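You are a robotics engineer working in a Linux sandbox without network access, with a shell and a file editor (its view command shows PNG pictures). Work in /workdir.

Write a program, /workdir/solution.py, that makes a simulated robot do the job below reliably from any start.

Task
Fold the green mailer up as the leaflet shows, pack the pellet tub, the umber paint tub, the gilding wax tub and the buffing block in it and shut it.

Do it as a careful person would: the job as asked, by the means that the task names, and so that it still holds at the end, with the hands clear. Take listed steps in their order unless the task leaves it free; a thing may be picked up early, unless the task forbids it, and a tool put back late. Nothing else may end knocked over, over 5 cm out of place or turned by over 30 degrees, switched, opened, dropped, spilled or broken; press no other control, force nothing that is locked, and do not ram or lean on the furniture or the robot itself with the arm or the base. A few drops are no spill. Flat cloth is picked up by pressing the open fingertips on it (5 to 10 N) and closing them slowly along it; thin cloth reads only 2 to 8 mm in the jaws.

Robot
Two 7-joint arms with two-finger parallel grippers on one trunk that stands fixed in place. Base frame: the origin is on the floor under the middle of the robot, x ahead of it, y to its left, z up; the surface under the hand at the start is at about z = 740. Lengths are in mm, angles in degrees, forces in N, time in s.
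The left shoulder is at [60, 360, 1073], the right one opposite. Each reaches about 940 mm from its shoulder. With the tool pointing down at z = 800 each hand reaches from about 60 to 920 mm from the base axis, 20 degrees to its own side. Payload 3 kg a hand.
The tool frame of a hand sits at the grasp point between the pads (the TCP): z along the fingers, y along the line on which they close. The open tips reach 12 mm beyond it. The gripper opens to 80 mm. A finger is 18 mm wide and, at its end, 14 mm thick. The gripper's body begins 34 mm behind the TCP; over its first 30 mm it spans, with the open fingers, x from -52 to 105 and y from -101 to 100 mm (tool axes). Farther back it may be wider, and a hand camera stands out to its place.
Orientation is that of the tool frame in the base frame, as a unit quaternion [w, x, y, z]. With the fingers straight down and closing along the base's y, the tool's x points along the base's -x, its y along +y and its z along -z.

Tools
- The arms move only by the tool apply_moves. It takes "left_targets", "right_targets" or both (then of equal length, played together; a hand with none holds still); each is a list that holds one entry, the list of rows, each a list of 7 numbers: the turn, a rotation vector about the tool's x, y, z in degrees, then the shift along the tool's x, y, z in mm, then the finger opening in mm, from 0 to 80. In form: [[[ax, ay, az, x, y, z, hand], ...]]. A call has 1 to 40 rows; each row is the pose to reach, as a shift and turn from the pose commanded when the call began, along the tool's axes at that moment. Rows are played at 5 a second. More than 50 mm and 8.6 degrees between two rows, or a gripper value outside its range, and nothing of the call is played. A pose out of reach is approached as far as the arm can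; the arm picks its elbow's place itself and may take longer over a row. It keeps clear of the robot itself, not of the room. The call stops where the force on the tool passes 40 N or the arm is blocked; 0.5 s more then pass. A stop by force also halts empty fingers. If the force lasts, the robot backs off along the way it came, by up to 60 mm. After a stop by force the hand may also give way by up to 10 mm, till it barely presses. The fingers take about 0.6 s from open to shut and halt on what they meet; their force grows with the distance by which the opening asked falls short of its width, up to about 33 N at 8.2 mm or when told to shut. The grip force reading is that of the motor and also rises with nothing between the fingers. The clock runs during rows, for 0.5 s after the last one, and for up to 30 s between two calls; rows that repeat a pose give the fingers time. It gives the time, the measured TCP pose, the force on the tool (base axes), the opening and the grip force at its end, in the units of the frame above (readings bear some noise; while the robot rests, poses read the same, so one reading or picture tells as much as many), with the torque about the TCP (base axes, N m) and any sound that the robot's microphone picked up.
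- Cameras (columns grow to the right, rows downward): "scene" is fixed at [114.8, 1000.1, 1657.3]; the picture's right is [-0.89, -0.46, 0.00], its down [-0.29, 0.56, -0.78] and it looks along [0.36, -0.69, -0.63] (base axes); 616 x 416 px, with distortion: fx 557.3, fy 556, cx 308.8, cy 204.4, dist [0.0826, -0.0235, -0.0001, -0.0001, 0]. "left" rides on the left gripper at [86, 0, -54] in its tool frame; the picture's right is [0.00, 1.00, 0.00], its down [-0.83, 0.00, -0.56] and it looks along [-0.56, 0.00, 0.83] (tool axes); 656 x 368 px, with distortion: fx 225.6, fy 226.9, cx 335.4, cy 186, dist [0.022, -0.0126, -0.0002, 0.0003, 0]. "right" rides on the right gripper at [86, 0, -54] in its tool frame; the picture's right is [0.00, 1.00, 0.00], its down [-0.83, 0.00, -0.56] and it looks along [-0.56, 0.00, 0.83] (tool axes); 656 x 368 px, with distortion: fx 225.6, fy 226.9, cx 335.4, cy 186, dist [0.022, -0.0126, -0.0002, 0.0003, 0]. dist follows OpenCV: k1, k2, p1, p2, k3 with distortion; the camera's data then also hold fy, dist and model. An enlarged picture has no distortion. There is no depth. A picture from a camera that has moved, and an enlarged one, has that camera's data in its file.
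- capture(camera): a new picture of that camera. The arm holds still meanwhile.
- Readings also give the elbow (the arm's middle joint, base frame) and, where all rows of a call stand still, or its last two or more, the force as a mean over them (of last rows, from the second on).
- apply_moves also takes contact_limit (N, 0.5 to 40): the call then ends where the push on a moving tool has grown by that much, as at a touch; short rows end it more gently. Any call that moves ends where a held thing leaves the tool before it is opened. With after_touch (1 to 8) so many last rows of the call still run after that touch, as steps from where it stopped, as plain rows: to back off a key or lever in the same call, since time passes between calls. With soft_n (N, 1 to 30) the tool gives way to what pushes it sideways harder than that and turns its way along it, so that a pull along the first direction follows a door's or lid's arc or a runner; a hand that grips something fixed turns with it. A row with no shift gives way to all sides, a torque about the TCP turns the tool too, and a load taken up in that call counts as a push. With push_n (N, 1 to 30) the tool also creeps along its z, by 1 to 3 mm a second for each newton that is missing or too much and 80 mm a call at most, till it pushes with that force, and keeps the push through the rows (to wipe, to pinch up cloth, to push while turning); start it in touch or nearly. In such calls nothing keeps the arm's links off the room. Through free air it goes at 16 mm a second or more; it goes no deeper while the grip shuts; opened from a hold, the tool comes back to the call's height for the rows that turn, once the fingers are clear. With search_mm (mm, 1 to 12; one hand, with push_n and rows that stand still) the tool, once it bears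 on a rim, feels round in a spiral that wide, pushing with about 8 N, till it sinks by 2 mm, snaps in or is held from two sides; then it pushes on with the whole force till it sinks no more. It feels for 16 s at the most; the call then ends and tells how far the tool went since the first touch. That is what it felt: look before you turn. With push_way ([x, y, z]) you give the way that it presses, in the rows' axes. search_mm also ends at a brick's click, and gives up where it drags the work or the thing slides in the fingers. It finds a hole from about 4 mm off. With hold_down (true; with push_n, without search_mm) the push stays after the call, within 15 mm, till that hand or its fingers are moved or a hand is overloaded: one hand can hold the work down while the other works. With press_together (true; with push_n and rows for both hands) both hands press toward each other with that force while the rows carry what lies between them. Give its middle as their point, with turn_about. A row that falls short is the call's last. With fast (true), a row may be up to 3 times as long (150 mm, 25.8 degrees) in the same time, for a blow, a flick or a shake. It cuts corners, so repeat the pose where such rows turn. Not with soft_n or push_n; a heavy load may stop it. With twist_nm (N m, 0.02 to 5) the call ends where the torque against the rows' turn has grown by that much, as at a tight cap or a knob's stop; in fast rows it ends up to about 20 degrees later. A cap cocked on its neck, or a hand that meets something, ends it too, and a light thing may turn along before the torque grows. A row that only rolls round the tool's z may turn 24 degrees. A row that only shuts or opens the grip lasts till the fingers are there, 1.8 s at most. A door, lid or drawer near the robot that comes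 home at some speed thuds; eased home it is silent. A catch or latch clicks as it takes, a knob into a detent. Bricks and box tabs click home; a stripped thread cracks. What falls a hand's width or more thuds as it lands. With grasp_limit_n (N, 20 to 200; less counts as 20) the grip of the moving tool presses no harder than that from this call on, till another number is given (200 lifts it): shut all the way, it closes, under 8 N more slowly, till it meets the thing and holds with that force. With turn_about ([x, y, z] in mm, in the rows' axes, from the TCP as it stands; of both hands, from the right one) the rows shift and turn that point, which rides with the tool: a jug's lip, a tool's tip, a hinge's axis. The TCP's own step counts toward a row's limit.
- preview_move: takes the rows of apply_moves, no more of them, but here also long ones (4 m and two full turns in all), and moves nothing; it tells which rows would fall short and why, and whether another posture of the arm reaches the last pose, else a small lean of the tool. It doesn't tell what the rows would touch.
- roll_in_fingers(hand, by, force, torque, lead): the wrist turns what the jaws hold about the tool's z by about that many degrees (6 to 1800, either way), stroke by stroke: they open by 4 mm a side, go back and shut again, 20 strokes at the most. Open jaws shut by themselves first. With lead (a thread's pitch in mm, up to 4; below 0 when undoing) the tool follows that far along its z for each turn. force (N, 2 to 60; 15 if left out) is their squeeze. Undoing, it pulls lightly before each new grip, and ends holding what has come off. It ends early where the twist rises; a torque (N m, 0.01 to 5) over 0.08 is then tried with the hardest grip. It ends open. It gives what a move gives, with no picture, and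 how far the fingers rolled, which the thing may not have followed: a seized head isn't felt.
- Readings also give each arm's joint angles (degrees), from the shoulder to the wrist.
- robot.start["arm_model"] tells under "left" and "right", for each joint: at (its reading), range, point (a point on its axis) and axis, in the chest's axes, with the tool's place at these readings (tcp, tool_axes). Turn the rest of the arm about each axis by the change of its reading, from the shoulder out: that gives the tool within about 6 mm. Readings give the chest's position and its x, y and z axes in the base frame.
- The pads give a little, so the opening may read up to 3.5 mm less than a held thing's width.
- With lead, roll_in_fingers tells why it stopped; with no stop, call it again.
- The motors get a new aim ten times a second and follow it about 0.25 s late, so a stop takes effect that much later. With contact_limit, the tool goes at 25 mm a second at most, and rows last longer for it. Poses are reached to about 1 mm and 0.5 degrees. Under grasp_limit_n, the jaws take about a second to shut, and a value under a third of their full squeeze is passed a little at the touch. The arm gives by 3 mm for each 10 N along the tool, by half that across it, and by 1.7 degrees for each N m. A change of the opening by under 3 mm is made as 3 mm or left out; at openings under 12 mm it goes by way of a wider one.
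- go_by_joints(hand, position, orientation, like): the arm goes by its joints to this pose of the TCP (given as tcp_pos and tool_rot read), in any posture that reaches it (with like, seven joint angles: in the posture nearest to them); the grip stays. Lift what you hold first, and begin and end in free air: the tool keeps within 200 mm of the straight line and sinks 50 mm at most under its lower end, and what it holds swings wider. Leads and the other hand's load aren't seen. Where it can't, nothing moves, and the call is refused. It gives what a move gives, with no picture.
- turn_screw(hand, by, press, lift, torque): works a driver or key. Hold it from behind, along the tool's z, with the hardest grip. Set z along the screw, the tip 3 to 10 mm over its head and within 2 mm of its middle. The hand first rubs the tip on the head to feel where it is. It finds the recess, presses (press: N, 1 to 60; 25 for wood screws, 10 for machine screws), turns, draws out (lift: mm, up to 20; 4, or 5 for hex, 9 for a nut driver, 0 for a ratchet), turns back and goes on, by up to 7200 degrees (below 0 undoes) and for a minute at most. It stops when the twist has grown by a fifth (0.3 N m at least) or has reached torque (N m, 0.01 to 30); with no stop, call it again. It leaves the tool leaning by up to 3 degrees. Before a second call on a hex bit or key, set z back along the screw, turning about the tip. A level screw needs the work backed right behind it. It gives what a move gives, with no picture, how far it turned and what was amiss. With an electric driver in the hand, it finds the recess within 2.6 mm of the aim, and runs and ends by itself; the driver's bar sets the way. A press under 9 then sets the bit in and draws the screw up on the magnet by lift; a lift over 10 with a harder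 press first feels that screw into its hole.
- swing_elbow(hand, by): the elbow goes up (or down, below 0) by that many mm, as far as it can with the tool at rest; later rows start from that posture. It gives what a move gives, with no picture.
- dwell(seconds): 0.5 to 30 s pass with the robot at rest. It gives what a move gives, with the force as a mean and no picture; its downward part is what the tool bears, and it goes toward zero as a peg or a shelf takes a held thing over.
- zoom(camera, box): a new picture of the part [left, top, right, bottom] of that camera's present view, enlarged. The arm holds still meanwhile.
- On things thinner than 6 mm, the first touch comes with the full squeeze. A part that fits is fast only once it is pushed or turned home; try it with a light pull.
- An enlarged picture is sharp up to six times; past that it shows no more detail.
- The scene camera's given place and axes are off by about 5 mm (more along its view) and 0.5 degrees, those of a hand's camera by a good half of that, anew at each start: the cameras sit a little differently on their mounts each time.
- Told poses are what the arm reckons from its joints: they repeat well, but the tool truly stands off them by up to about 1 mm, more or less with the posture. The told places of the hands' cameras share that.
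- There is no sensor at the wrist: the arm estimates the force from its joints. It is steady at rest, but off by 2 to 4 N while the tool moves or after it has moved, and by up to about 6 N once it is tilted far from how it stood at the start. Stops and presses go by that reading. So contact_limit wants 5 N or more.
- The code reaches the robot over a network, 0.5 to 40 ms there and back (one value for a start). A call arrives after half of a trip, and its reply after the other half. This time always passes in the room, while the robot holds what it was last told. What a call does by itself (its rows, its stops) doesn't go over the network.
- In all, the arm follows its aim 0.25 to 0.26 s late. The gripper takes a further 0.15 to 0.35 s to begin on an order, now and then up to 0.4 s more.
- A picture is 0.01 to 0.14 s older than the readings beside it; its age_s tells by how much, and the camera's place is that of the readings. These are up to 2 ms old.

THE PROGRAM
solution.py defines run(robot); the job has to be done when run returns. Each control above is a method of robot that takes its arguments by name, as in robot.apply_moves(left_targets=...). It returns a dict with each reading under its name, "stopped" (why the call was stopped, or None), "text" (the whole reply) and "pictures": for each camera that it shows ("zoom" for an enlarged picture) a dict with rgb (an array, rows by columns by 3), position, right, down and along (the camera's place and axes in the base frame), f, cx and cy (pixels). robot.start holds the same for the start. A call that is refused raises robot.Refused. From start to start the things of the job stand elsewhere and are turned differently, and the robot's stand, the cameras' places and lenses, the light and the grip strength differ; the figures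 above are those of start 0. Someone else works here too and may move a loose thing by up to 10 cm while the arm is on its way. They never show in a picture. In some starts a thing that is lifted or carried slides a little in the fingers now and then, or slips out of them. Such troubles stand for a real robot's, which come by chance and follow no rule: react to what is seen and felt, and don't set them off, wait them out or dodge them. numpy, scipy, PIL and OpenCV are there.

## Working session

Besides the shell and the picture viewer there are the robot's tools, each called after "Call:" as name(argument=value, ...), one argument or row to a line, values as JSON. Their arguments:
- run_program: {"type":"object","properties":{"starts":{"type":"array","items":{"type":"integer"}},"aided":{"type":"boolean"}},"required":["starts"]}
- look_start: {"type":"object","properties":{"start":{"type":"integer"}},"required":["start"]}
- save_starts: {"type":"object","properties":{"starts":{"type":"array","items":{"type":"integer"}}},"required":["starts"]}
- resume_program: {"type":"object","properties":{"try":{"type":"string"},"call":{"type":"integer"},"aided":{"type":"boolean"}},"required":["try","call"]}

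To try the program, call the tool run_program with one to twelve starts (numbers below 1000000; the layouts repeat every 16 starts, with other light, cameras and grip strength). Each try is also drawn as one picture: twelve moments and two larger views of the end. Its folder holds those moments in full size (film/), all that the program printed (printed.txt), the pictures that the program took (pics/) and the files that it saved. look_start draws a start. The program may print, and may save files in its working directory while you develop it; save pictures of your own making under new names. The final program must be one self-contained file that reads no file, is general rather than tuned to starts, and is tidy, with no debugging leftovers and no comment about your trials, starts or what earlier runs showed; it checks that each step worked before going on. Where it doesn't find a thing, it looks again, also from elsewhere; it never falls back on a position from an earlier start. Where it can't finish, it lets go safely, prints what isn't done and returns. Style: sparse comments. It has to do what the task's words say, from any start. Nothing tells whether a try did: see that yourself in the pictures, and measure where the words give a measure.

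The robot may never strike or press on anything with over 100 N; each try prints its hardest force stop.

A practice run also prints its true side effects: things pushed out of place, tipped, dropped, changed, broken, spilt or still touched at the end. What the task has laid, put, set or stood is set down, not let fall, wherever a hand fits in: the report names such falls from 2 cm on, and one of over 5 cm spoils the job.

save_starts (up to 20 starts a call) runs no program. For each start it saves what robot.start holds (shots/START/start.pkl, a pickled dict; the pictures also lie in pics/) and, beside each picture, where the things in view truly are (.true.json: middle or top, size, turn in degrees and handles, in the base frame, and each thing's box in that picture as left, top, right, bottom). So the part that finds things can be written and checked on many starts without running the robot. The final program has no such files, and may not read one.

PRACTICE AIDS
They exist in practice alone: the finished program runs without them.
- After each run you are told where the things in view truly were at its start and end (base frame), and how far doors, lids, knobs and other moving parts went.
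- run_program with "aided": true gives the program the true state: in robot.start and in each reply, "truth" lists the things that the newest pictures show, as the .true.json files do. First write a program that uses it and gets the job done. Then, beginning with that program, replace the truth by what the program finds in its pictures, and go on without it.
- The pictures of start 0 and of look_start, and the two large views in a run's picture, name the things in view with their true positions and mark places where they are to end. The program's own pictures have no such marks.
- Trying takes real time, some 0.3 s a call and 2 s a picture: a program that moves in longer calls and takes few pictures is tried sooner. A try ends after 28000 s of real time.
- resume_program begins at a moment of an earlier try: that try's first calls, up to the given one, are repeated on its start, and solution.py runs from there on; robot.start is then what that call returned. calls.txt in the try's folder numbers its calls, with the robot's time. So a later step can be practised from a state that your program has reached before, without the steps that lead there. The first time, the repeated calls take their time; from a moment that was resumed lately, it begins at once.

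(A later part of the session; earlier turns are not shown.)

View /workdir/sheet_084_film.png

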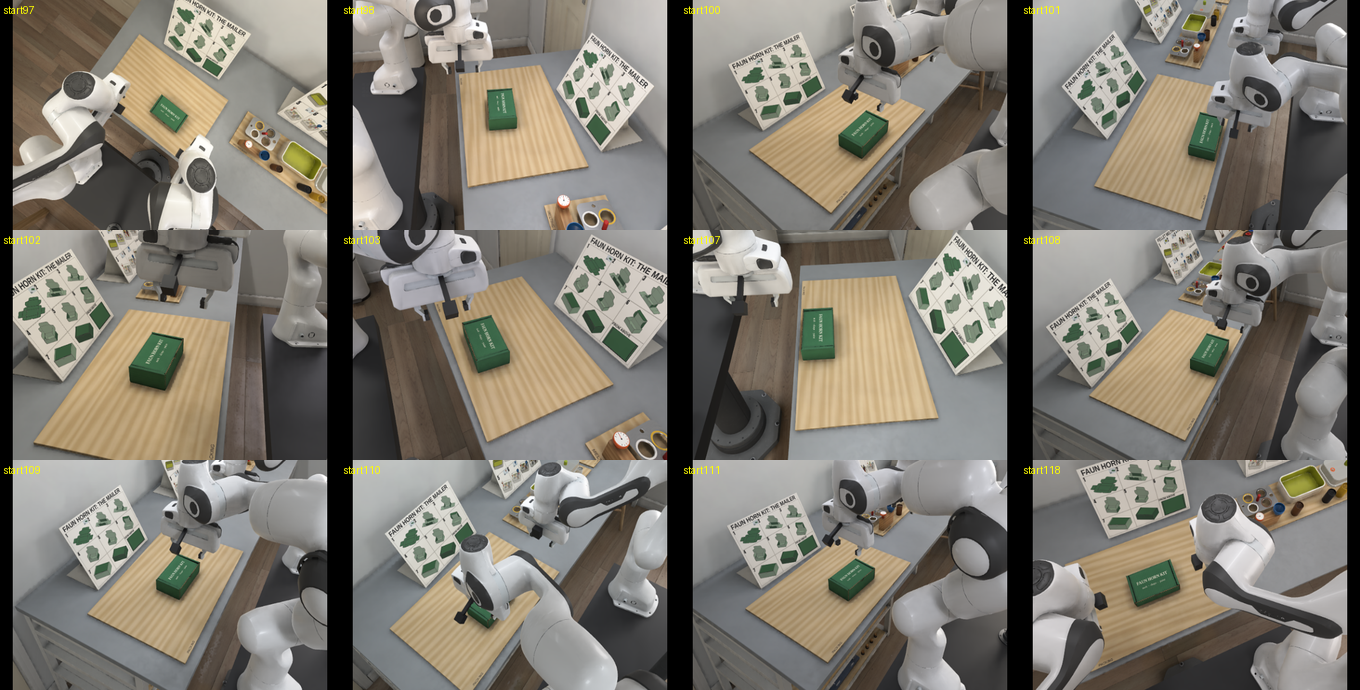

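Call:
run_program(
  starts=[112,115,120,121,122,5000,70003,123456,31337,88890,4246,77773],
)

```text
start 112: the program ran to its end; ended at 672 s after 321 calls; force stops 0; side effects: none; picture: runs/085_start112/film.png
truly, at the start (base frame, mm): green mailer middle [536.0, 149.0, 750.0], turned -90.0 degrees; pellet tub middle [684.0, 474.0, 764.0], turned 68.0 degrees; green mailer inside top [540.0, 149.0, 752.0], turned -90.0 degrees; umber paint tub middle [603.0, -212.0, 759.0], turned -1.0 degrees; gilding wax tub middle [470.0, -182.0, 760.0], turned -73.0 degrees; buffing block middle [701.0, -74.0, 760.0], turned -158.0 degrees; green mailer left front ear middle [449.0, 270.0, 750.0], turned to -0.0 degrees (shut 90.0, open 0.0); green mailer left wall top middle [535.0, 309.0, 750.0], turned to -0.0 degrees (shut 90.0, open 0.0); green mailer left inner wall middle [535.0, 341.0, 750.0], turned to -0.0 degrees (shut 90.0, open 0.0); green mailer left outer wall middle [535.0, 276.0, 750.0], turned to 0.0 degrees (shut 90.0, open 0.0); dial thermometer middle [688.0, -405.0, 801.0], turned -90.0 degrees; green mailer right inner wall middle [537.0, -43.0, 750.0], turned to -0.0 degrees (shut 90.0, open 0.0); green mailer front wall middle [448.0, 148.0, 750.0], turned to 0.0 degrees (shut 90.0, open 0.0); green mailer left back ear middle [622.0, 270.0, 750.0], turned to 0.0 degrees (shut 90.0, open 0.0); green mailer right wall top middle [537.0, -11.0, 750.0], turned to -0.0 degrees (shut 90.0, open 0.0); green mailer right outer wall middle [536.0, 21.0, 750.0], turned to 0.0 degrees (shut 90.0, open 0.0)
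truly, at the end (base frame, mm): green mailer right wall top middle [518.0, 5.0, 809.0], turned to 80.6 degrees (shut 90.0, open 0.0); green mailer left wall top middle [523.0, 195.0, 809.0], turned to 89.5 degrees (shut 90.0, open 0.0); green mailer right lid wing middle [518.0, 15.0, 785.0], turned to 94.7 degrees (shut 90.0, open 0.0); green mailer left lid wing middle [523.0, 185.0, 785.0], turned to 94.6 degrees (shut 90.0, open 0.0); green mailer right outer wall middle [518.0, 2.0, 780.0], turned to 89.6 degrees (shut 90.0, open 0.0); green mailer right inner wall middle [518.0, 9.0, 781.0], turned to 98.6 degrees (shut 90.0, open 0.0); green mailer left outer wall middle [523.0, 198.0, 780.0], turned to 89.5 degrees (shut 90.0, open 0.0); green mailer left inner wall middle [523.0, 191.0, 780.0], turned to 89.8 degrees (shut 90.0, open 0.0); green mailer lid middle [521.0, 100.0, 806.0], turned to 91.3 degrees (shut 90.0, open 0.0); green mailer front wall middle [461.0, 102.0, 779.0], turned to 89.3 degrees (shut 90.0, open 0.0); green mailer tuck flap middle [464.0, 101.0, 778.0], turned to 88.2 degrees (shut 90.0, open 0.0); green mailer back wall middle [579.0, 98.0, 780.0], turned to 90.9 degrees (shut 90.0, open 0.0); packing board middle [628.0, 149.0, 744.0], turned -90.0 degrees
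truly, parts that move: green mailer left front ear turns from 90 (shut) to 0 (open) degrees: -0 at the start, -0 to 137.9 on the way, 89.5 at the end; green mailer left wall top turns from 90 (shut) to 0 (open) degrees: -0 at the start, -0 to 99.2 on the way, 89.5 at the end; green mailer left inner wall turns from 90 (shut) to 0 (open) degrees: -0 at the start, -0 to 108.2 on the way, 89.8 at the end; green mailer left outer wall turns from 90 (shut) to 0 (open) degrees: 0 at the start, -0.4 to 90.4 on the way, 89.5 at the end; green mailer right inner wall turns from 90 (shut) to 0 (open) degrees: -0 at the start, -0 to 109.4 on the way, 98.6 at the end; green mailer front wall turns from 90 (shut) to 0 (open) degrees: 0 at the start, 0 to 127.6 on the way, 89.3 at the end; green mailer left back ear turns from 90 (shut) to 0 (open) degrees: 0 at the start, -1.2 to 138.6 on the way, 89.5 at the end; green mailer right wall top turns from 90 (shut) to 0 (open) degrees: -0 at the start, -0.1 to 99.1 on the way, 80.6 at the end
The mailer is folded, packed and shut.

start 115: the program ran to its end; ended at 654 s after 316 calls; force stops 0; side effects: none; picture: runs/085_start115/film.png
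truly, at the start (base frame, mm): green mailer middle [491.0, 137.0, 750.0], turned -89.0 degrees; pellet tub middle [607.0, 459.0, 764.0], turned -111.0 degrees; green mailer inside top [495.0, 137.0, 752.0], turned -89.0 degrees; umber paint tub middle [540.0, -255.0, 753.0], turned -24.0 degrees; gilding wax tub middle [592.0, -193.0, 760.0], turned -87.0 degrees; buffing block middle [513.0, -152.0, 760.0], turned 80.0 degrees; dial thermometer middle [638.0, -405.0, 801.0], turned -90.0 degrees; green mailer left back ear middle [575.0, 260.0, 750.0], turned to 0.0 degrees (shut 90.0, open 0.0); green mailer left outer wall middle [489.0, 265.0, 750.0], turned to 0.0 degrees (shut 90.0, open 0.0); green mailer left wall top middle [488.0, 297.0, 750.0], turned to -0.0 degrees (shut 90.0, open 0.0); green mailer back wall middle [579.0, 139.0, 750.0], turned to -0.0 degrees (shut 90.0, open 0.0); green mailer left inner wall middle [487.0, 329.0, 750.0], turned to -0.0 degrees (shut 90.0, open 0.0); packing board middle [583.0, 139.0, 744.0], turned -89.0 degrees; green mailer left front ear middle [402.0, 256.0, 750.0], turned to -0.0 degrees (shut 90.0, open 0.0); green mailer left lid wing middle [665.0, 249.0, 750.0], turned to 0.0 degrees (shut 90.0, open 0.0); green mailer front wall middle [403.0, 135.0, 750.0], turned to 0.0 degrees (shut 90.0, open 0.0)
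truly, at the end (base frame, mm): green mailer right wall top middle [518.0, 5.0, 809.0], turned to 81.3 degrees (shut 90.0, open 0.0); green mailer left wall top middle [523.0, 195.0, 809.0], turned to 87.0 degrees (shut 90.0, open 0.0); green mailer right lid wing middle [518.0, 15.0, 785.0], turned to 94.9 degrees (shut 90.0, open 0.0); green mailer left lid wing middle [522.0, 185.0, 785.0], turned to 96.0 degrees (shut 90.0, open 0.0); green mailer right outer wall middle [518.0, 1.0, 780.0], turned to 89.6 degrees (shut 90.0, open 0.0); green mailer right inner wall middle [519.0, 8.0, 781.0], turned to 97.9 degrees (shut 90.0, open 0.0); green mailer left outer wall middle [523.0, 198.0, 780.0], turned to 89.5 degrees (shut 90.0, open 0.0); green mailer left inner wall middle [523.0, 191.0, 780.0], turned to 92.3 degrees (shut 90.0, open 0.0); green mailer lid middle [521.0, 100.0, 807.0], turned to 90.7 degrees (shut 90.0, open 0.0); green mailer front wall middle [461.0, 101.0, 779.0], turned to 89.2 degrees (shut 90.0, open 0.0); green mailer tuck flap middle [464.0, 101.0, 779.0], turned to 88.9 degrees (shut 90.0, open 0.0); green mailer back wall middle [579.0, 98.0, 780.0], turned to 91.2 degrees (shut 90.0, open 0.0); packing board middle [582.0, 180.0, 744.0], turned -88.0 degrees
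truly, parts that move: green mailer left back ear turns from 90 (shut) to 0 (open) degrees: 0 at the start, -1.3 to 138.9 on the way, 89.5 at the end; green mailer left outer wall turns from 90 (shut) to 0 (open) degrees: 0 at the start, -0.6 to 90.4 on the way, 89.5 at the end; green mailer left wall top turns from 90 (shut) to 0 (open) degrees: -0 at the start, -0 to 99.4 on the way, 87 at the end; green mailer back wall turns from 90 (shut) to 0 (open) degrees: -0 at the start, -0.4 to 91.3 on the way, 91.2 at the end; green mailer left inner wall turns from 90 (shut) to 0 (open) degrees: -0 at the start, -0 to 107.4 on the way, 92.3 at the end; green mailer left front ear turns from 90 (shut) to 0 (open) degrees: -0 at the start, -0 to 139.7 on the way, 89.5 at the end; green mailer left lid wing turns from 90 (shut) to 0 (open) degrees: 0 at the start, 0 to 163.4 on the way, 96 at the end; green mailer front wall turns from 90 (shut) to 0 (open) degrees: 0 at the start, 0 to 126.7 on the way, 89.2 at the end
The mailer is folded, packed and shut.

start 120: the program ran to its end; ended at 689 s after 341 calls; force stops 0; side effects: none; picture: runs/085_start120/film.png
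truly, at the start (base frame, mm): green mailer middle [506.0, 107.0, 750.0], turned -101.0 degrees; pellet tub middle [674.0, 305.0, 764.0], turned 100.0 degrees; green mailer inside top [510.0, 106.0, 752.0], turned -101.0 degrees; umber paint tub middle [479.0, -182.0, 762.0], turned -18.0 degrees; gilding wax tub middle [552.0, -297.0, 751.0], turned 5.0 degrees; buffing block middle [594.0, -167.0, 760.0], turned -169.0 degrees; dial thermometer middle [638.0, -455.0, 801.0], turned -90.0 degrees; green mailer left back ear middle [614.0, 210.0, 750.0], turned to 0.0 degrees (shut 90.0, open 0.0); green mailer left outer wall middle [530.0, 232.0, 750.0], turned to 0.0 degrees (shut 90.0, open 0.0); filling funnel middle [638.0, -550.0, 808.0], turned -90.0 degrees; green mailer left wall top middle [536.0, 264.0, 750.0], turned to -0.0 degrees (shut 90.0, open 0.0); green mailer left inner wall middle [542.0, 295.0, 750.0], turned to -0.0 degrees (shut 90.0, open 0.0); green mailer back wall middle [593.0, 90.0, 750.0], turned to -0.0 degrees (shut 90.0, open 0.0); green mailer left lid wing middle [699.0, 180.0, 750.0], turned to 0.0 degrees (shut 90.0, open 0.0); packing board middle [580.0, 75.0, 744.0], turned -90.0 degrees; green mailer left front ear middle [444.0, 243.0, 750.0], turned to -0.0 degrees (shut 90.0, open 0.0)
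truly, at the end (base frame, mm): green mailer right wall top middle [519.0, -18.0, 809.0], turned to 79.7 degrees (shut 90.0, open 0.0); green mailer left wall top middle [513.0, 173.0, 809.0], turned to 88.8 degrees (shut 90.0, open 0.0); green mailer right lid wing middle [519.0, -7.0, 786.0], turned to 96.4 degrees (shut 90.0, open 0.0); green mailer left lid wing middle [513.0, 163.0, 786.0], turned to 94.4 degrees (shut 90.0, open 0.0); green mailer right outer wall middle [520.0, -21.0, 780.0], turned to 89.6 degrees (shut 90.0, open 0.0); green mailer right inner wall middle [519.0, -14.0, 781.0], turned to 99.5 degrees (shut 90.0, open 0.0); green mailer left outer wall middle [513.0, 176.0, 780.0], turned to 89.5 degrees (shut 90.0, open 0.0); green mailer left inner wall middle [513.0, 169.0, 780.0], turned to 90.5 degrees (shut 90.0, open 0.0); green mailer lid middle [516.0, 77.0, 807.0], turned to 90.5 degrees (shut 90.0, open 0.0); green mailer front wall middle [457.0, 75.0, 779.0], turned to 89.2 degrees (shut 90.0, open 0.0); green mailer tuck flap middle [460.0, 75.0, 780.0], turned to 89.1 degrees (shut 90.0, open 0.0); green mailer back wall middle [574.0, 79.0, 780.0], turned to 91.2 degrees (shut 90.0, open 0.0); packing board middle [580.0, 75.0, 744.0], turned -90.0 degrees
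truly, parts that move: green mailer left back ear turns from 90 (shut) to 0 (open) degrees: 0 at the start, -1.2 to 138.9 on the way, 89.5 at the end; green mailer left outer wall turns from 90 (shut) to 0 (open) degrees: 0 at the start, -0.1 to 90.4 on the way, 89.5 at the end; green mailer left wall top turns from 90 (shut) to 0 (open) degrees: -0 at the start, -0 to 99.3 on the way, 88.8 at the end; green mailer left inner wall turns from 90 (shut) to 0 (open) degrees: -0 at the start, -0 to 108.2 on the way, 90.5 at the end; green mailer back wall turns from 90 (shut) to 0 (open) degrees: -0 at the start, -0.4 to 91.3 on the way, 91.2 at the end; green mailer left lid wing turns from 90 (shut) to 0 (open) degrees: 0 at the start, 0 to 160.7 on the way, 94.4 at the end; green mailer left front ear turns from 90 (shut) to 0 (open) degrees: -0 at the start, -0 to 136.5 on the way, 89.5 at the end; green mailer right inner wall turns from 90 (shut) to 0 (open) degrees: -0 at the start, -0 to 109.7 on the way, 99.5 at the end
The mailer is folded, packed and shut.

start 121: the program ran to its end; ended at 685 s after 334 calls; force stops 0; side effects: none; picture: runs/085_start121/film.png
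truly, at the start (base frame, mm): green mailer middle [548.0, 164.0, 750.0], turned -89.0 degrees; pellet tub middle [699.0, 447.0, 764.0], turned -168.0 degrees; green mailer inside top [552.0, 164.0, 752.0], turned -89.0 degrees; umber paint tub middle [690.0, -82.0, 762.0], turned 137.0 degrees; gilding wax tub middle [480.0, -99.0, 760.0], turned 167.0 degrees; buffing block middle [696.0, -161.0, 760.0], turned -86.0 degrees; green mailer left front ear middle [458.0, 283.0, 750.0], turned to -0.0 degrees (shut 90.0, open 0.0); green mailer left wall top middle [544.0, 324.0, 750.0], turned to -0.0 degrees (shut 90.0, open 0.0); green mailer left outer wall middle [545.0, 291.0, 750.0], turned to 0.0 degrees (shut 90.0, open 0.0); green mailer left inner wall middle [543.0, 355.0, 750.0], turned to -0.0 degrees (shut 90.0, open 0.0); green mailer front wall middle [460.0, 162.0, 750.0], turned to 0.0 degrees (shut 90.0, open 0.0); dial thermometer middle [688.0, -405.0, 801.0], turned -90.0 degrees; green mailer right inner wall middle [552.0, -28.0, 750.0], turned to -0.0 degrees (shut 90.0, open 0.0); green mailer right back ear middle [637.0, 45.0, 750.0], turned to 0.0 degrees (shut 90.0, open 0.0); green mailer left back ear middle [632.0, 287.0, 750.0], turned to 0.0 degrees (shut 90.0, open 0.0); green mailer right wall top middle [551.0, 4.0, 750.0], turned to -0.0 degrees (shut 90.0, open 0.0)
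truly, at the end (base frame, mm): green mailer right wall top middle [524.0, 2.0, 809.0], turned to 80.2 degrees (shut 90.0, open 0.0); green mailer left wall top middle [514.0, 192.0, 809.0], turned to 80.8 degrees (shut 90.0, open 0.0); green mailer right lid wing middle [524.0, 12.0, 785.0], turned to 93.9 degrees (shut 90.0, open 0.0); green mailer left lid wing middle [514.0, 183.0, 785.0], turned to 94.0 degrees (shut 90.0, open 0.0); green mailer right outer wall middle [524.0, -1.0, 780.0], turned to 89.6 degrees (shut 90.0, open 0.0); green mailer right inner wall middle [524.0, 6.0, 781.0], turned to 99.0 degrees (shut 90.0, open 0.0); green mailer left outer wall middle [513.0, 196.0, 780.0], turned to 89.6 degrees (shut 90.0, open 0.0); green mailer left inner wall middle [514.0, 189.0, 781.0], turned to 98.4 degrees (shut 90.0, open 0.0); green mailer lid middle [519.0, 97.0, 806.0], turned to 90.9 degrees (shut 90.0, open 0.0); green mailer front wall middle [460.0, 94.0, 779.0], turned to 89.2 degrees (shut 90.0, open 0.0); green mailer tuck flap middle [463.0, 94.0, 779.0], turned to 88.6 degrees (shut 90.0, open 0.0); green mailer back wall middle [577.0, 101.0, 780.0], turned to 91.2 degrees (shut 90.0, open 0.0); packing board middle [639.0, 166.0, 744.0], turned -89.0 degrees
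truly, parts that move: green mailer left front ear turns from 90 (shut) to 0 (open) degrees: -0 at the start, -0 to 137.8 on the way, 89.5 at the end; green mailer left wall top turns from 90 (shut) to 0 (open) degrees: -0 at the start, -0 to 99.3 on the way, 80.8 at the end; green mailer left outer wall turns from 90 (shut) to 0 (open) degrees: 0 at the start, -0.2 to 90.4 on the way, 89.6 at the end; green mailer left inner wall turns from 90 (shut) to 0 (open) degrees: -0 at the start, -0 to 106.9 on the way, 98.4 at the end; green mailer front wall turns from 90 (shut) to 0 (open) degrees: 0 at the start, 0 to 127.4 on the way, 89.2 at the end; green mailer right inner wall turns from 90 (shut) to 0 (open) degrees: -0 at the start, -0 to 109.7 on the way, 99 at the end; green mailer right back ear turns from 90 (shut) to 0 (open) degrees: 0 at the start, -2 to 138 on the way, 89.5 at the end; green mailer left back ear turns from 90 (shut) to 0 (open) degrees: 0 at the start, -1.3 to 140.3 on the way, 89.5 at the end
The mailer is folded, packed and shut.

start 122: the program ran to its end; ended at 694 s after 350 calls; force stops 0; side effects: none; picture: runs/085_start122/film.png
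truly, at the start (base frame, mm): green mailer middle [538.0, 25.0, 750.0], turned -90.0 degrees; pellet tub middle [699.0, 252.0, 764.0], turned 91.0 degrees; green mailer inside top [542.0, 25.0, 752.0], turned -90.0 degrees; umber paint tub middle [488.0, -322.0, 762.0], turned -80.0 degrees; gilding wax tub middle [721.0, -153.0, 760.0], turned -64.0 degrees; buffing block middle [592.0, -288.0, 760.0], turned 12.0 degrees; green mailer left back ear middle [625.0, 146.0, 750.0], turned to 0.0 degrees (shut 90.0, open 0.0); green mailer left lid wing middle [714.0, 134.0, 750.0], turned to 0.0 degrees (shut 90.0, open 0.0); green mailer left outer wall middle [538.0, 153.0, 750.0], turned to -0.0 degrees (shut 90.0, open 0.0); dial thermometer middle [688.0, -505.0, 801.0], turned -90.0 degrees; green mailer left wall top middle [538.0, 185.0, 750.0], turned to 0.0 degrees (shut 90.0, open 0.0); green mailer left inner wall middle [538.0, 217.0, 750.0], turned to 0.0 degrees (shut 90.0, open 0.0); green mailer back wall middle [627.0, 25.0, 750.0], turned to -0.0 degrees (shut 90.0, open 0.0); green mailer lid middle [713.0, 25.0, 750.0], turned to -0.0 degrees (shut 90.0, open 0.0); packing board middle [630.0, 25.0, 744.0], turned -90.0 degrees; green mailer right inner wall middle [539.0, -166.0, 750.0], turned to 0.0 degrees (shut 90.0, open 0.0)
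truly, at the end (base frame, mm): green mailer right wall top middle [519.0, -64.0, 809.0], turned to 80.9 degrees (shut 90.0, open 0.0); green mailer left wall top middle [530.0, 126.0, 809.0], turned to 83.4 degrees (shut 90.0, open 0.0); green mailer right lid wing middle [519.0, -54.0, 786.0], turned to 95.4 degrees (shut 90.0, open 0.0); green mailer left lid wing middle [529.0, 116.0, 786.0], turned to 94.9 degrees (shut 90.0, open 0.0); green mailer right outer wall middle [519.0, -68.0, 780.0], turned to 89.6 degrees (shut 90.0, open 0.0); green mailer left outer wall middle [530.0, 129.0, 780.0], turned to 89.6 degrees (shut 90.0, open 0.0); green mailer right inner wall middle [519.0, -61.0, 781.0], turned to 98.3 degrees (shut 90.0, open 0.0); green mailer left inner wall middle [529.0, 122.0, 781.0], turned to 95.9 degrees (shut 90.0, open 0.0); green mailer lid middle [525.0, 31.0, 807.0], turned to 89.8 degrees (shut 90.0, open 0.0); green mailer tuck flap middle [468.0, 34.0, 781.0], turned to 89.8 degrees (shut 90.0, open 0.0); green mailer front wall middle [465.0, 34.0, 779.0], turned to 89.1 degrees (shut 90.0, open 0.0); green mailer back wall middle [583.0, 27.0, 780.0], turned to 91.2 degrees (shut 90.0, open 0.0)
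truly, parts that move: green mailer left back ear turns from 90 (shut) to 0 (open) degrees: 0 at the start, -1.2 to 137.3 on the way, 89.5 at the end; green mailer left lid wing turns from 90 (shut) to 0 (open) degrees: 0 at the start, 0 to 161.8 on the way, 94.9 at the end; green mailer left outer wall turns from 90 (shut) to 0 (open) degrees: -0 at the start, -0.2 to 90.4 on the way, 89.6 at the end; green mailer left wall top turns from 90 (shut) to 0 (open) degrees: 0 at the start, 0 to 99.2 on the way, 83.4 at the end; green mailer left inner wall turns from 90 (shut) to 0 (open) degrees: 0 at the start, 0 to 108.2 on the way, 95.9 at the end; green mailer back wall turns from 90 (shut) to 0 (open) degrees: -0 at the start, -0.3 to 91.3 on the way, 91.2 at the end; green mailer lid turns from 90 (shut) to 0 (open) degrees: -0 at the start, -3.1 to 89.8 on the way, 89.8 at the end; green mailer right inner wall turns from 90 (shut) to 0 (open) degrees: 0 at the start, 0 to 110.3 on the way, 98.3 at the end
The mailer is folded, packed and shut.

start 5000: the program ran to its end; ended at 689 s after 341 calls; force stops 0; side effects: none; picture: runs/085_start5000/film.png
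truly, at the start (base frame, mm): green mailer middle [506.0, 107.0, 750.0], turned -101.0 degrees; pellet tub middle [674.0, 305.0, 764.0], turned 100.0 degrees; green mailer inside top [510.0, 106.0, 752.0], turned -101.0 degrees; umber paint tub middle [479.0, -182.0, 762.0], turned -18.0 degrees; gilding wax tub middle [552.0, -297.0, 751.0], turned 5.0 degrees; buffing block middle [594.0, -167.0, 760.0], turned -169.0 degrees; dial thermometer middle [638.0, -455.0, 801.0], turned -90.0 degrees; green mailer left back ear middle [614.0, 210.0, 750.0], turned to 0.0 degrees (shut 90.0, open 0.0); green mailer right lid wing middle [658.0, -33.0, 750.0], turned to 0.0 degrees (shut 90.0, open 0.0); green mailer left outer wall middle [530.0, 232.0, 750.0], turned to 0.0 degrees (shut 90.0, open 0.0); green mailer right back ear middle [568.0, -28.0, 750.0], turned to 0.0 degrees (shut 90.0, open 0.0); green mailer left lid wing middle [699.0, 180.0, 750.0], turned to 0.0 degrees (shut 90.0, open 0.0); green mailer left wall top middle [536.0, 264.0, 750.0], turned to -0.0 degrees (shut 90.0, open 0.0); green mailer right inner wall middle [469.0, -81.0, 750.0], turned to -0.0 degrees (shut 90.0, open 0.0); green mailer left inner wall middle [542.0, 295.0, 750.0], turned to -0.0 degrees (shut 90.0, open 0.0); green mailer back wall middle [593.0, 90.0, 750.0], turned to -0.0 degrees (shut 90.0, open 0.0)
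truly, at the end (base frame, mm): green mailer right wall top middle [525.0, -18.0, 809.0], turned to 79.8 degrees (shut 90.0, open 0.0); green mailer left wall top middle [521.0, 172.0, 809.0], turned to 85.6 degrees (shut 90.0, open 0.0); green mailer right lid wing middle [524.0, -8.0, 786.0], turned to 96.5 degrees (shut 90.0, open 0.0); green mailer left lid wing middle [521.0, 162.0, 786.0], turned to 94.7 degrees (shut 90.0, open 0.0); green mailer right outer wall middle [525.0, -22.0, 780.0], turned to 89.6 degrees (shut 90.0, open 0.0); green mailer left outer wall middle [521.0, 175.0, 780.0], turned to 89.5 degrees (shut 90.0, open 0.0); green mailer right inner wall middle [525.0, -15.0, 781.0], turned to 99.4 degrees (shut 90.0, open 0.0); green mailer left inner wall middle [521.0, 168.0, 781.0], turned to 93.7 degrees (shut 90.0, open 0.0); green mailer lid middle [523.0, 77.0, 807.0], turned to 90.6 degrees (shut 90.0, open 0.0); green mailer front wall middle [464.0, 76.0, 779.0], turned to 89.3 degrees (shut 90.0, open 0.0); green mailer tuck flap middle [467.0, 76.0, 780.0], turned to 89.0 degrees (shut 90.0, open 0.0); green mailer back wall middle [581.0, 78.0, 780.0], turned to 91.1 degrees (shut 90.0, open 0.0); packing board middle [580.0, 75.0, 744.0], turned -90.0 degrees
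truly, parts that move: green mailer left back ear turns from 90 (shut) to 0 (open) degrees: 0 at the start, -1.2 to 135.7 on the way, 89.5 at the end; green mailer right lid wing turns from 90 (shut) to 0 (open) degrees: 0 at the start, 0 to 164.3 on the way, 96.5 at the end; green mailer left outer wall turns from 90 (shut) to 0 (open) degrees: 0 at the start, 0 to 90.4 on the way, 89.5 at the end; green mailer right back ear turns from 90 (shut) to 0 (open) degrees: 0 at the start, -2.7 to 140.2 on the way, 89.5 at the end; green mailer left lid wing turns from 90 (shut) to 0 (open) degrees: 0 at the start, 0 to 161 on the way, 94.7 at the end; green mailer left wall top turns from 90 (shut) to 0 (open) degrees: -0 at the start, -0.1 to 99.3 on the way, 85.6 at the end; green mailer right inner wall turns from 90 (shut) to 0 (open) degrees: -0 at the start, -0 to 109.7 on the way, 99.4 at the end; green mailer left inner wall turns from 90 (shut) to 0 (open) degrees: -0 at the start, -0 to 107.2 on the way, 93.7 at the end
The mailer is folded, packed and shut.

start 70003: the program ran to its end; ended at 720 s after 353 calls; force stops 0; side effects: none; picture: runs/085_start70003/film.png
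truly, at the start (base frame, mm): green mailer middle [491.0, 137.0, 750.0], turned -89.0 degrees; pellet tub middle [608.0, 459.0, 764.0], turned -111.0 degrees; green mailer inside top [495.0, 137.0, 752.0], turned -89.0 degrees; umber paint tub middle [540.0, -256.0, 753.0], turned -24.0 degrees; gilding wax tub middle [592.0, -193.0, 760.0], turned -87.0 degrees; buffing block middle [513.0, -153.0, 760.0], turned 80.0 degrees; dial thermometer middle [638.0, -405.0, 801.0], turned -90.0 degrees; green mailer left back ear middle [576.0, 260.0, 750.0], turned to 0.0 degrees (shut 90.0, open 0.0); green mailer right inner wall middle [495.0, -55.0, 750.0], turned to -0.0 degrees (shut 90.0, open 0.0); green mailer left lid wing middle [665.0, 249.0, 750.0], turned to 0.0 degrees (shut 90.0, open 0.0); green mailer left outer wall middle [489.0, 264.0, 750.0], turned to 0.0 degrees (shut 90.0, open 0.0); green mailer left wall top middle [488.0, 297.0, 750.0], turned to -0.0 degrees (shut 90.0, open 0.0); green mailer back wall middle [579.0, 139.0, 750.0], turned to -0.0 degrees (shut 90.0, open 0.0); packing board middle [583.0, 139.0, 744.0], turned -89.0 degrees; green mailer left inner wall middle [488.0, 329.0, 750.0], turned to -0.0 degrees (shut 90.0, open 0.0); green mailer right wall top middle [494.0, -23.0, 750.0], turned to -0.0 degrees (shut 90.0, open 0.0)
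truly, at the end (base frame, mm): green mailer left wall top middle [510.0, 192.0, 809.0], turned to 84.7 degrees (shut 90.0, open 0.0); green mailer right wall top middle [529.0, 3.0, 809.0], turned to 81.0 degrees (shut 90.0, open 0.0); green mailer left lid wing middle [511.0, 182.0, 785.0], turned to 95.5 degrees (shut 90.0, open 0.0); green mailer right lid wing middle [528.0, 12.0, 785.0], turned to 93.8 degrees (shut 90.0, open 0.0); green mailer left outer wall middle [509.0, 196.0, 780.0], turned to 89.5 degrees (shut 90.0, open 0.0); green mailer right outer wall middle [530.0, 0.0, 780.0], turned to 89.6 degrees (shut 90.0, open 0.0); green mailer left inner wall middle [510.0, 189.0, 781.0], turned to 94.5 degrees (shut 90.0, open 0.0); green mailer right inner wall middle [529.0, 7.0, 781.0], turned to 98.2 degrees (shut 90.0, open 0.0); green mailer lid middle [520.0, 98.0, 807.0], turned to 90.7 degrees (shut 90.0, open 0.0); green mailer front wall middle [461.0, 91.0, 779.0], turned to 89.3 degrees (shut 90.0, open 0.0); green mailer tuck flap middle [464.0, 92.0, 779.0], turned to 88.8 degrees (shut 90.0, open 0.0); green mailer back wall middle [578.0, 104.0, 780.0], turned to 91.1 degrees (shut 90.0, open 0.0); packing board middle [583.0, 139.0, 744.0], turned -89.0 degrees
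truly, parts that move: green mailer left back ear turns from 90 (shut) to 0 (open) degrees: 0 at the start, -1.2 to 137.9 on the way, 89.5 at the end; green mailer right inner wall turns from 90 (shut) to 0 (open) degrees: -0 at the start, -0 to 103.7 on the way, 98.2 at the end; green mailer left lid wing turns from 90 (shut) to 0 (open) degrees: 0 at the start, 0 to 162.5 on the way, 95.5 at the end; green mailer left outer wall turns from 90 (shut) to 0 (open) degrees: 0 at the start, -0.2 to 90.4 on the way, 89.5 at the end; green mailer left wall top turns from 90 (shut) to 0 (open) degrees: -0 at the start, -0 to 99.1 on the way, 84.7 at the end; green mailer back wall turns from 90 (shut) to 0 (open) degrees: -0 at the start, -0.3 to 91.3 on the way, 91.1 at the end; green mailer left inner wall turns from 90 (shut) to 0 (open) degrees: -0 at the start, -0 to 107.8 on the way, 94.5 at the end; green mailer right wall top turns from 90 (shut) to 0 (open) degrees: -0 at the start, -0.6 to 99.3 on the way, 81 at the end
raising the right wall: the mailer slid in the fingers
packing the buffing block: the buffing block is not between the fingers
The mailer is folded, packed and shut.

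start 123456: the program ran to its end; ended at 666 s after 322 calls; force stops 0; side effects: none; picture: runs/085_start123456/film.png
truly, at the start (base frame, mm): green mailer middle [536.0, 149.0, 750.0], turned -90.0 degrees; pellet tub middle [684.0, 474.0, 764.0], turned 68.0 degrees; green mailer inside top [540.0, 149.0, 752.0], turned -90.0 degrees; umber paint tub middle [603.0, -212.0, 759.0], turned -1.0 degrees; gilding wax tub middle [470.0, -182.0, 760.0], turned -73.0 degrees; buffing block middle [701.0, -74.0, 760.0], turned -158.0 degrees; dial thermometer middle [688.0, -405.0, 801.0], turned -90.0 degrees; green mailer left inner wall middle [535.0, 341.0, 750.0], turned to -0.0 degrees (shut 90.0, open 0.0); green mailer left wall top middle [535.0, 309.0, 750.0], turned to -0.0 degrees (shut 90.0, open 0.0); green mailer left outer wall middle [535.0, 276.0, 750.0], turned to 0.0 degrees (shut 90.0, open 0.0); green mailer right inner wall middle [537.0, -43.0, 750.0], turned to -0.0 degrees (shut 90.0, open 0.0); green mailer left back ear middle [622.0, 270.0, 750.0], turned to 0.0 degrees (shut 90.0, open 0.0); green mailer right wall top middle [537.0, -11.0, 750.0], turned to -0.0 degrees (shut 90.0, open 0.0); green mailer left front ear middle [449.0, 270.0, 750.0], turned to -0.0 degrees (shut 90.0, open 0.0); green mailer right back ear middle [623.0, 28.0, 750.0], turned to 0.0 degrees (shut 90.0, open 0.0); green mailer right outer wall middle [536.0, 21.0, 750.0], turned to 0.0 degrees (shut 90.0, open 0.0)
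truly, at the end (base frame, mm): green mailer left wall top middle [534.0, 198.0, 809.0], turned to 83.8 degrees (shut 90.0, open 0.0); green mailer right wall top middle [527.0, 8.0, 809.0], turned to 79.8 degrees (shut 90.0, open 0.0); green mailer left lid wing middle [534.0, 188.0, 785.0], turned to 95.8 degrees (shut 90.0, open 0.0); green mailer right lid wing middle [528.0, 17.0, 785.0], turned to 93.4 degrees (shut 90.0, open 0.0); green mailer left outer wall middle [534.0, 202.0, 780.0], turned to 89.6 degrees (shut 90.0, open 0.0); green mailer left inner wall middle [534.0, 194.0, 781.0], turned to 95.4 degrees (shut 90.0, open 0.0); green mailer right outer wall middle [527.0, 5.0, 780.0], turned to 89.6 degrees (shut 90.0, open 0.0); green mailer right inner wall middle [527.0, 12.0, 781.0], turned to 99.4 degrees (shut 90.0, open 0.0); green mailer lid middle [531.0, 103.0, 806.0], turned to 91.1 degrees (shut 90.0, open 0.0); green mailer front wall middle [471.0, 105.0, 779.0], turned to 89.3 degrees (shut 90.0, open 0.0); green mailer back wall middle [589.0, 101.0, 780.0], turned to 91.1 degrees (shut 90.0, open 0.0); packing board middle [628.0, 149.0, 744.0], turned -90.0 degrees
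truly, parts that move: green mailer left inner wall turns from 90 (shut) to 0 (open) degrees: -0 at the start, -0 to 107.6 on the way, 95.4 at the end; green mailer left wall top turns from 90 (shut) to 0 (open) degrees: -0 at the start, -0.1 to 98.9 on the way, 83.8 at the end; green mailer left outer wall turns from 90 (shut) to 0 (open) degrees: 0 at the start, 0 to 90.4 on the way, 89.6 at the end; green mailer right inner wall turns from 90 (shut) to 0 (open) degrees: -0 at the start, -0 to 106.3 on the way, 99.4 at the end; green mailer left back ear turns from 90 (shut) to 0 (open) degrees: 0 at the start, -1.4 to 138.8 on the way, 89.5 at the end; green mailer right wall top turns from 90 (shut) to 0 (open) degrees: -0 at the start, -0.1 to 99.4 on the way, 79.8 at the end; green mailer left front ear turns from 90 (shut) to 0 (open) degrees: -0 at the start, -0 to 137.1 on the way, 89.5 at the end; green mailer right back ear turns from 90 (shut) to 0 (open) degrees: 0 at the start, -1.7 to 136.6 on the way, 89.5 at the end
The mailer is folded, packed and shut.

start 31337: the program ran to its end; ended at 742 s after 386 calls; force stops 0; side effects: none; picture: runs/085_start31337/film.png
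truly, at the start (base frame, mm): green mailer middle [547.0, 164.0, 750.0], turned -89.0 degrees; pellet tub middle [699.0, 447.0, 764.0], turned -168.0 degrees; green mailer inside top [551.0, 164.0, 752.0], turned -89.0 degrees; umber paint tub middle [690.0, -82.0, 762.0], turned 137.0 degrees; gilding wax tub middle [480.0, -99.0, 760.0], turned 167.0 degrees; buffing block middle [696.0, -161.0, 760.0], turned -86.0 degrees; green mailer left inner wall middle [543.0, 356.0, 750.0], turned to -0.0 degrees (shut 90.0, open 0.0); green mailer left wall top middle [544.0, 324.0, 750.0], turned to -0.0 degrees (shut 90.0, open 0.0); green mailer left outer wall middle [545.0, 291.0, 750.0], turned to 0.0 degrees (shut 90.0, open 0.0); green mailer left back ear middle [632.0, 287.0, 750.0], turned to 0.0 degrees (shut 90.0, open 0.0); green mailer right inner wall middle [552.0, -28.0, 750.0], turned to -0.0 degrees (shut 90.0, open 0.0); green mailer right wall top middle [551.0, 4.0, 750.0], turned to -0.0 degrees (shut 90.0, open 0.0); green mailer left front ear middle [458.0, 283.0, 750.0], turned to -0.0 degrees (shut 90.0, open 0.0); green mailer right front ear middle [463.0, 41.0, 750.0], turned to -0.0 degrees (shut 90.0, open 0.0); green mailer right outer wall middle [550.0, 37.0, 750.0], turned to 0.0 degrees (shut 90.0, open 0.0); green mailer left lid wing middle [721.0, 276.0, 750.0], turned to 0.0 degrees (shut 90.0, open 0.0)
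truly, at the end (base frame, mm): green mailer left wall top middle [517.0, 194.0, 809.0], turned to 89.4 degrees (shut 90.0, open 0.0); green mailer right wall top middle [529.0, 4.0, 809.0], turned to 80.3 degrees (shut 90.0, open 0.0); green mailer left lid wing middle [518.0, 183.0, 785.0], turned to 95.4 degrees (shut 90.0, open 0.0); green mailer left outer wall middle [517.0, 197.0, 780.0], turned to 89.5 degrees (shut 90.0, open 0.0); green mailer right lid wing middle [529.0, 14.0, 785.0], turned to 95.4 degrees (shut 90.0, open 0.0); green mailer left inner wall middle [517.0, 190.0, 780.0], turned to 89.9 degrees (shut 90.0, open 0.0); green mailer right outer wall middle [530.0, 0.0, 780.0], turned to 89.6 degrees (shut 90.0, open 0.0); green mailer right inner wall middle [529.0, 7.0, 781.0], turned to 98.9 degrees (shut 90.0, open 0.0); green mailer lid middle [524.0, 99.0, 806.0], turned to 91.2 degrees (shut 90.0, open 0.0); green mailer front wall middle [464.0, 95.0, 779.0], turned to 89.3 degrees (shut 90.0, open 0.0); green mailer tuck flap middle [467.0, 95.0, 778.0], turned to 88.3 degrees (shut 90.0, open 0.0); green mailer back wall middle [581.0, 103.0, 780.0], turned to 91.1 degrees (shut 90.0, open 0.0); packing board middle [639.0, 166.0, 744.0], turned -89.0 degrees
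truly, parts that move: green mailer left inner wall turns from 90 (shut) to 0 (open) degrees: -0 at the start, -0 to 107.9 on the way, 89.9 at the end; green mailer left wall top turns from 90 (shut) to 0 (open) degrees: -0 at the start, -0 to 98.9 on the way, 89.4 at the end; green mailer left outer wall turns from 90 (shut) to 0 (open) degrees: 0 at the start, -0.3 to 90.4 on the way, 89.5 at the end; green mailer left back ear turns from 90 (shut) to 0 (open) degrees: 0 at the start, -1.2 to 137.1 on the way, 89.5 at the end; green mailer right inner wall turns from 90 (shut) to 0 (open) degrees: -0 at the start, -0.1 to 109.4 on the way, 98.9 at the end; green mailer right wall top turns from 90 (shut) to 0 (open) degrees: -0 at the start, -0.1 to 99.3 on the way, 80.3 at the end; green mailer left front ear turns from 90 (shut) to 0 (open) degrees: -0 at the start, -0 to 140.1 on the way, 89.5 at the end; green mailer right front ear turns from 90 (shut) to 0 (open) degrees: -0 at the start, -0 to 137.5 on the way, 89.5 at the end
packing the umber paint tub: it slipped out of the right hand
packing the umber paint tub: it slipped out of the right hand
The mailer is folded, packed and shut.

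start 88890: the program ran to its end; ended at 720 s after 365 calls; force stops 0; side effects: none; picture: runs/085_start88890/film.png
truly, at the start (base frame, mm): green mailer middle [538.0, 25.0, 750.0], turned -90.0 degrees; pellet tub middle [699.0, 252.0, 764.0], turned 91.0 degrees; green mailer inside top [542.0, 25.0, 752.0], turned -90.0 degrees; umber paint tub middle [488.0, -322.0, 762.0], turned -80.0 degrees; gilding wax tub middle [721.0, -153.0, 760.0], turned -64.0 degrees; buffing block middle [592.0, -288.0, 760.0], turned 12.0 degrees; dial thermometer middle [688.0, -505.0, 801.0], turned -90.0 degrees; green mailer left back ear middle [625.0, 146.0, 750.0], turned to 0.0 degrees (shut 90.0, open 0.0); green mailer left outer wall middle [538.0, 153.0, 750.0], turned to -0.0 degrees (shut 90.0, open 0.0); green mailer right inner wall middle [539.0, -166.0, 750.0], turned to 0.0 degrees (shut 90.0, open 0.0); green mailer left wall top middle [538.0, 185.0, 750.0], turned to 0.0 degrees (shut 90.0, open 0.0); green mailer left lid wing middle [714.0, 134.0, 750.0], turned to 0.0 degrees (shut 90.0, open 0.0); green mailer back wall middle [627.0, 25.0, 750.0], turned to -0.0 degrees (shut 90.0, open 0.0); green mailer left inner wall middle [538.0, 217.0, 750.0], turned to 0.0 degrees (shut 90.0, open 0.0); packing board middle [630.0, 25.0, 744.0], turned -90.0 degrees; green mailer right wall top middle [539.0, -135.0, 750.0], turned to -0.0 degrees (shut 90.0, open 0.0)
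truly, at the end (base frame, mm): green mailer right wall top middle [530.0, -66.0, 809.0], turned to 82.5 degrees (shut 90.0, open 0.0); green mailer left wall top middle [522.0, 125.0, 809.0], turned to 87.8 degrees (shut 90.0, open 0.0); green mailer right lid wing middle [529.0, -55.0, 785.0], turned to 96.0 degrees (shut 90.0, open 0.0); green mailer left lid wing middle [523.0, 114.0, 785.0], turned to 95.5 degrees (shut 90.0, open 0.0); green mailer right outer wall middle [530.0, -69.0, 780.0], turned to 89.6 degrees (shut 90.0, open 0.0); green mailer right inner wall middle [530.0, -62.0, 781.0], turned to 96.8 degrees (shut 90.0, open 0.0); green mailer left outer wall middle [522.0, 128.0, 780.0], turned to 89.5 degrees (shut 90.0, open 0.0); green mailer left inner wall middle [522.0, 121.0, 780.0], turned to 91.5 degrees (shut 90.0, open 0.0); green mailer lid middle [527.0, 30.0, 807.0], turned to 90.8 degrees (shut 90.0, open 0.0); green mailer front wall middle [467.0, 27.0, 779.0], turned to 89.3 degrees (shut 90.0, open 0.0); green mailer tuck flap middle [470.0, 27.0, 779.0], turned to 88.8 degrees (shut 90.0, open 0.0); green mailer back wall middle [585.0, 32.0, 780.0], turned to 91.1 degrees (shut 90.0, open 0.0)
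truly, parts that move: green mailer left back ear turns from 90 (shut) to 0 (open) degrees: 0 at the start, -1.2 to 137.5 on the way, 89.5 at the end; green mailer left outer wall turns from 90 (shut) to 0 (open) degrees: -0 at the start, -0.2 to 90.4 on the way, 89.5 at the end; green mailer right inner wall turns from 90 (shut) to 0 (open) degrees: 0 at the start, 0 to 109.4 on the way, 96.8 at the end; green mailer left wall top turns from 90 (shut) to 0 (open) degrees: 0 at the start, 0 to 99.3 on the way, 87.8 at the end; green mailer left lid wing turns from 90 (shut) to 0 (open) degrees: 0 at the start, 0 to 162.7 on the way, 95.5 at the end; green mailer back wall turns from 90 (shut) to 0 (open) degrees: -0 at the start, -0.4 to 91.3 on the way, 91.1 at the end; green mailer left inner wall turns from 90 (shut) to 0 (open) degrees: 0 at the start, 0 to 107.9 on the way, 91.5 at the end; green mailer right wall top turns from 90 (shut) to 0 (open) degrees: -0 at the start, -0.1 to 99.2 on the way, 82.5 at the end
packing the pellet tub: it slipped out of the left hand
The mailer is folded, packed and shut.

start 4246: the program ran to its end; ended at 683 s after 342 calls; force stops 0; side effects: none; picture: runs/085_start4246/film.png
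truly, at the start (base frame, mm): green mailer middle [439.0, -25.0, 750.0], turned -90.0 degrees; pellet tub middle [563.0, 235.0, 764.0], turned -109.0 degrees; green mailer inside top [443.0, -25.0, 752.0], turned -90.0 degrees; umber paint tub middle [391.0, -387.0, 759.0], turned -177.0 degrees; gilding wax tub middle [611.0, -311.0, 760.0], turned -109.0 degrees; buffing block middle [538.0, -353.0, 760.0], turned -58.0 degrees; dial thermometer middle [588.0, -555.0, 801.0], turned -90.0 degrees; green mailer right inner wall middle [439.0, -217.0, 750.0], turned to -0.0 degrees (shut 90.0, open 0.0); green mailer right wall top middle [439.0, -185.0, 750.0], turned to -0.0 degrees (shut 90.0, open 0.0); green mailer left lid wing middle [614.0, 83.0, 750.0], turned to 0.0 degrees (shut 90.0, open 0.0); green mailer right back ear middle [525.0, -146.0, 750.0], turned to 0.0 degrees (shut 90.0, open 0.0); green mailer right outer wall middle [439.0, -153.0, 750.0], turned to 0.0 degrees (shut 90.0, open 0.0); green mailer right lid wing middle [614.0, -133.0, 750.0], turned to 0.0 degrees (shut 90.0, open 0.0); green mailer left back ear middle [525.0, 96.0, 750.0], turned to 0.0 degrees (shut 90.0, open 0.0); green mailer tuck flap middle [696.0, -25.0, 750.0], turned to -0.0 degrees (shut 90.0, open 0.0); green mailer lid middle [613.0, -25.0, 750.0], turned to -0.0 degrees (shut 90.0, open 0.0)
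truly, at the end (base frame, mm): green mailer right wall top middle [531.0, -119.0, 809.0], turned to 82.7 degrees (shut 90.0, open 0.0); green mailer left wall top middle [536.0, 71.0, 809.0], turned to 80.6 degrees (shut 90.0, open 0.0); green mailer right lid wing middle [531.0, -109.0, 785.0], turned to 93.7 degrees (shut 90.0, open 0.0); green mailer right outer wall middle [531.0, -122.0, 780.0], turned to 89.6 degrees (shut 90.0, open 0.0); green mailer left lid wing middle [536.0, 61.0, 785.0], turned to 95.3 degrees (shut 90.0, open 0.0); green mailer right inner wall middle [531.0, -115.0, 781.0], turned to 96.5 degrees (shut 90.0, open 0.0); green mailer left outer wall middle [536.0, 75.0, 780.0], turned to 89.6 degrees (shut 90.0, open 0.0); green mailer left inner wall middle [536.0, 68.0, 781.0], turned to 98.5 degrees (shut 90.0, open 0.0); green mailer lid middle [534.0, -24.0, 806.0], turned to 91.1 degrees (shut 90.0, open 0.0); green mailer front wall middle [474.0, -22.0, 779.0], turned to 89.3 degrees (shut 90.0, open 0.0); green mailer tuck flap middle [477.0, -22.0, 778.0], turned to 88.4 degrees (shut 90.0, open 0.0); green mailer back wall middle [592.0, -25.0, 780.0], turned to 91.2 degrees (shut 90.0, open 0.0); packing board middle [530.0, -25.0, 744.0], turned -90.0 degrees
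truly, parts that move: green mailer right inner wall turns from 90 (shut) to 0 (open) degrees: -0 at the start, -0 to 106.3 on the way, 96.5 at the end; green mailer right wall top turns from 90 (shut) to 0 (open) degrees: -0 at the start, -0.2 to 99.4 on the way, 82.7 at the end; green mailer left lid wing turns from 90 (shut) to 0 (open) degrees: 0 at the start, 0 to 162.3 on the way, 95.3 at the end; green mailer right back ear turns from 90 (shut) to 0 (open) degrees: 0 at the start, -1.8 to 136 on the way, 89.5 at the end; green mailer right outer wall turns from 90 (shut) to 0 (open) degrees: 0 at the start, 0 to 90.4 on the way, 89.6 at the end; green mailer right lid wing turns from 90 (shut) to 0 (open) degrees: 0 at the start, 0 to 160.7 on the way, 93.7 at the end; green mailer left back ear turns from 90 (shut) to 0 (open) degrees: 0 at the start, -1.4 to 141.1 on the way, 89.5 at the end; green mailer tuck flap turns from 90 (shut) to 0 (open) degrees: -0 at the start, -0.3 to 115.8 on the way, 88.4 at the end
packing the pellet tub: it slipped out of the left hand
The mailer is folded, packed and shut.

start 77773: the program ran to its end; ended at 721 s after 337 calls; force stops 0; side effects: none; picture: runs/085_start77773/film.png
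truly, at the start (base frame, mm): green mailer middle [548.0, 7.0, 750.0], turned 20.0 degrees; pellet tub middle [591.0, 383.0, 764.0], turned 50.0 degrees; green mailer inside top [547.0, 11.0, 752.0], turned 20.0 degrees; umber paint tub middle [357.0, -172.0, 762.0], turned -117.0 degrees; gilding wax tub middle [475.0, -308.0, 757.0], turned -176.0 degrees; buffing block middle [575.0, -260.0, 760.0], turned 99.0 degrees; green mailer right back ear middle [632.0, 130.0, 750.0], turned to 0.0 degrees (shut 90.0, open 0.0); green mailer right lid wing middle [589.0, 209.0, 750.0], turned to 0.0 degrees (shut 90.0, open 0.0); green mailer back wall middle [518.0, 90.0, 750.0], turned to -0.0 degrees (shut 90.0, open 0.0); green mailer right outer wall middle [668.0, 51.0, 750.0], turned to 0.0 degrees (shut 90.0, open 0.0); green mailer lid middle [488.0, 171.0, 750.0], turned to -0.0 degrees (shut 90.0, open 0.0); green mailer right wall top middle [698.0, 62.0, 750.0], turned to -0.0 degrees (shut 90.0, open 0.0); dial thermometer middle [588.0, -505.0, 801.0], turned -90.0 degrees; packing board middle [548.0, 51.0, 744.0], turned -90.0 degrees; green mailer right inner wall middle [728.0, 73.0, 750.0], turned to -0.0 degrees (shut 90.0, open 0.0); green mailer tuck flap middle [460.0, 248.0, 750.0], turned to -0.0 degrees (shut 90.0, open 0.0)
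truly, at the end (base frame, mm): green mailer left wall top middle [528.0, 147.0, 809.0], turned to 82.2 degrees (shut 90.0, open 0.0); green mailer right wall top middle [520.0, -43.0, 809.0], turned to 83.7 degrees (shut 90.0, open 0.0); green mailer left lid wing middle [528.0, 137.0, 786.0], turned to 95.6 degrees (shut 90.0, open 0.0); green mailer right lid wing middle [520.0, -34.0, 786.0], turned to 93.4 degrees (shut 90.0, open 0.0); green mailer left outer wall middle [529.0, 150.0, 780.0], turned to 89.6 degrees (shut 90.0, open 0.0); green mailer right outer wall middle [520.0, -46.0, 780.0], turned to 89.6 degrees (shut 90.0, open 0.0); green mailer left inner wall middle [528.0, 143.0, 781.0], turned to 97.0 degrees (shut 90.0, open 0.0); green mailer right inner wall middle [520.0, -39.0, 781.0], turned to 95.6 degrees (shut 90.0, open 0.0); green mailer lid middle [525.0, 52.0, 807.0], turned to 90.1 degrees (shut 90.0, open 0.0); green mailer tuck flap middle [468.0, 54.0, 780.0], turned to 89.4 degrees (shut 90.0, open 0.0); green mailer front wall middle [465.0, 55.0, 779.0], turned to 89.2 degrees (shut 90.0, open 0.0); green mailer back wall middle [583.0, 49.0, 780.0], turned to 91.2 degrees (shut 90.0, open 0.0); packing board middle [548.0, 51.0, 744.0], turned -90.0 degrees
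truly, parts that move: green mailer right back ear turns from 90 (shut) to 0 (open) degrees: 0 at the start, -2.1 to 136.4 on the way, 89.5 at the end; green mailer right lid wing turns from 90 (shut) to 0 (open) degrees: 0 at the start, 0 to 159.1 on the way, 93.4 at the end; green mailer back wall turns from 90 (shut) to 0 (open) degrees: -0 at the start, -0.4 to 91.3 on the way, 91.2 at the end; green mailer right outer wall turns from 90 (shut) to 0 (open) degrees: 0 at the start, -0.1 to 90.4 on the way, 89.6 at the end; green mailer lid turns from 90 (shut) to 0 (open) degrees: -0 at the start, -3.5 to 90.1 on the way, 90.1 at the end; green mailer right wall top turns from 90 (shut) to 0 (open) degrees: -0 at the start, -0.2 to 99.2 on the way, 83.7 at the end; green mailer right inner wall turns from 90 (shut) to 0 (open) degrees: -0 at the start, -0 to 110 on the way, 95.6 at the end; green mailer tuck flap turns from 90 (shut) to 0 (open) degrees: -0 at the start, -0.3 to 113.7 on the way, 89.4 at the end
clearing the board: the gilding wax tub is not between the fingers
The mailer is folded, packed and shut.
```

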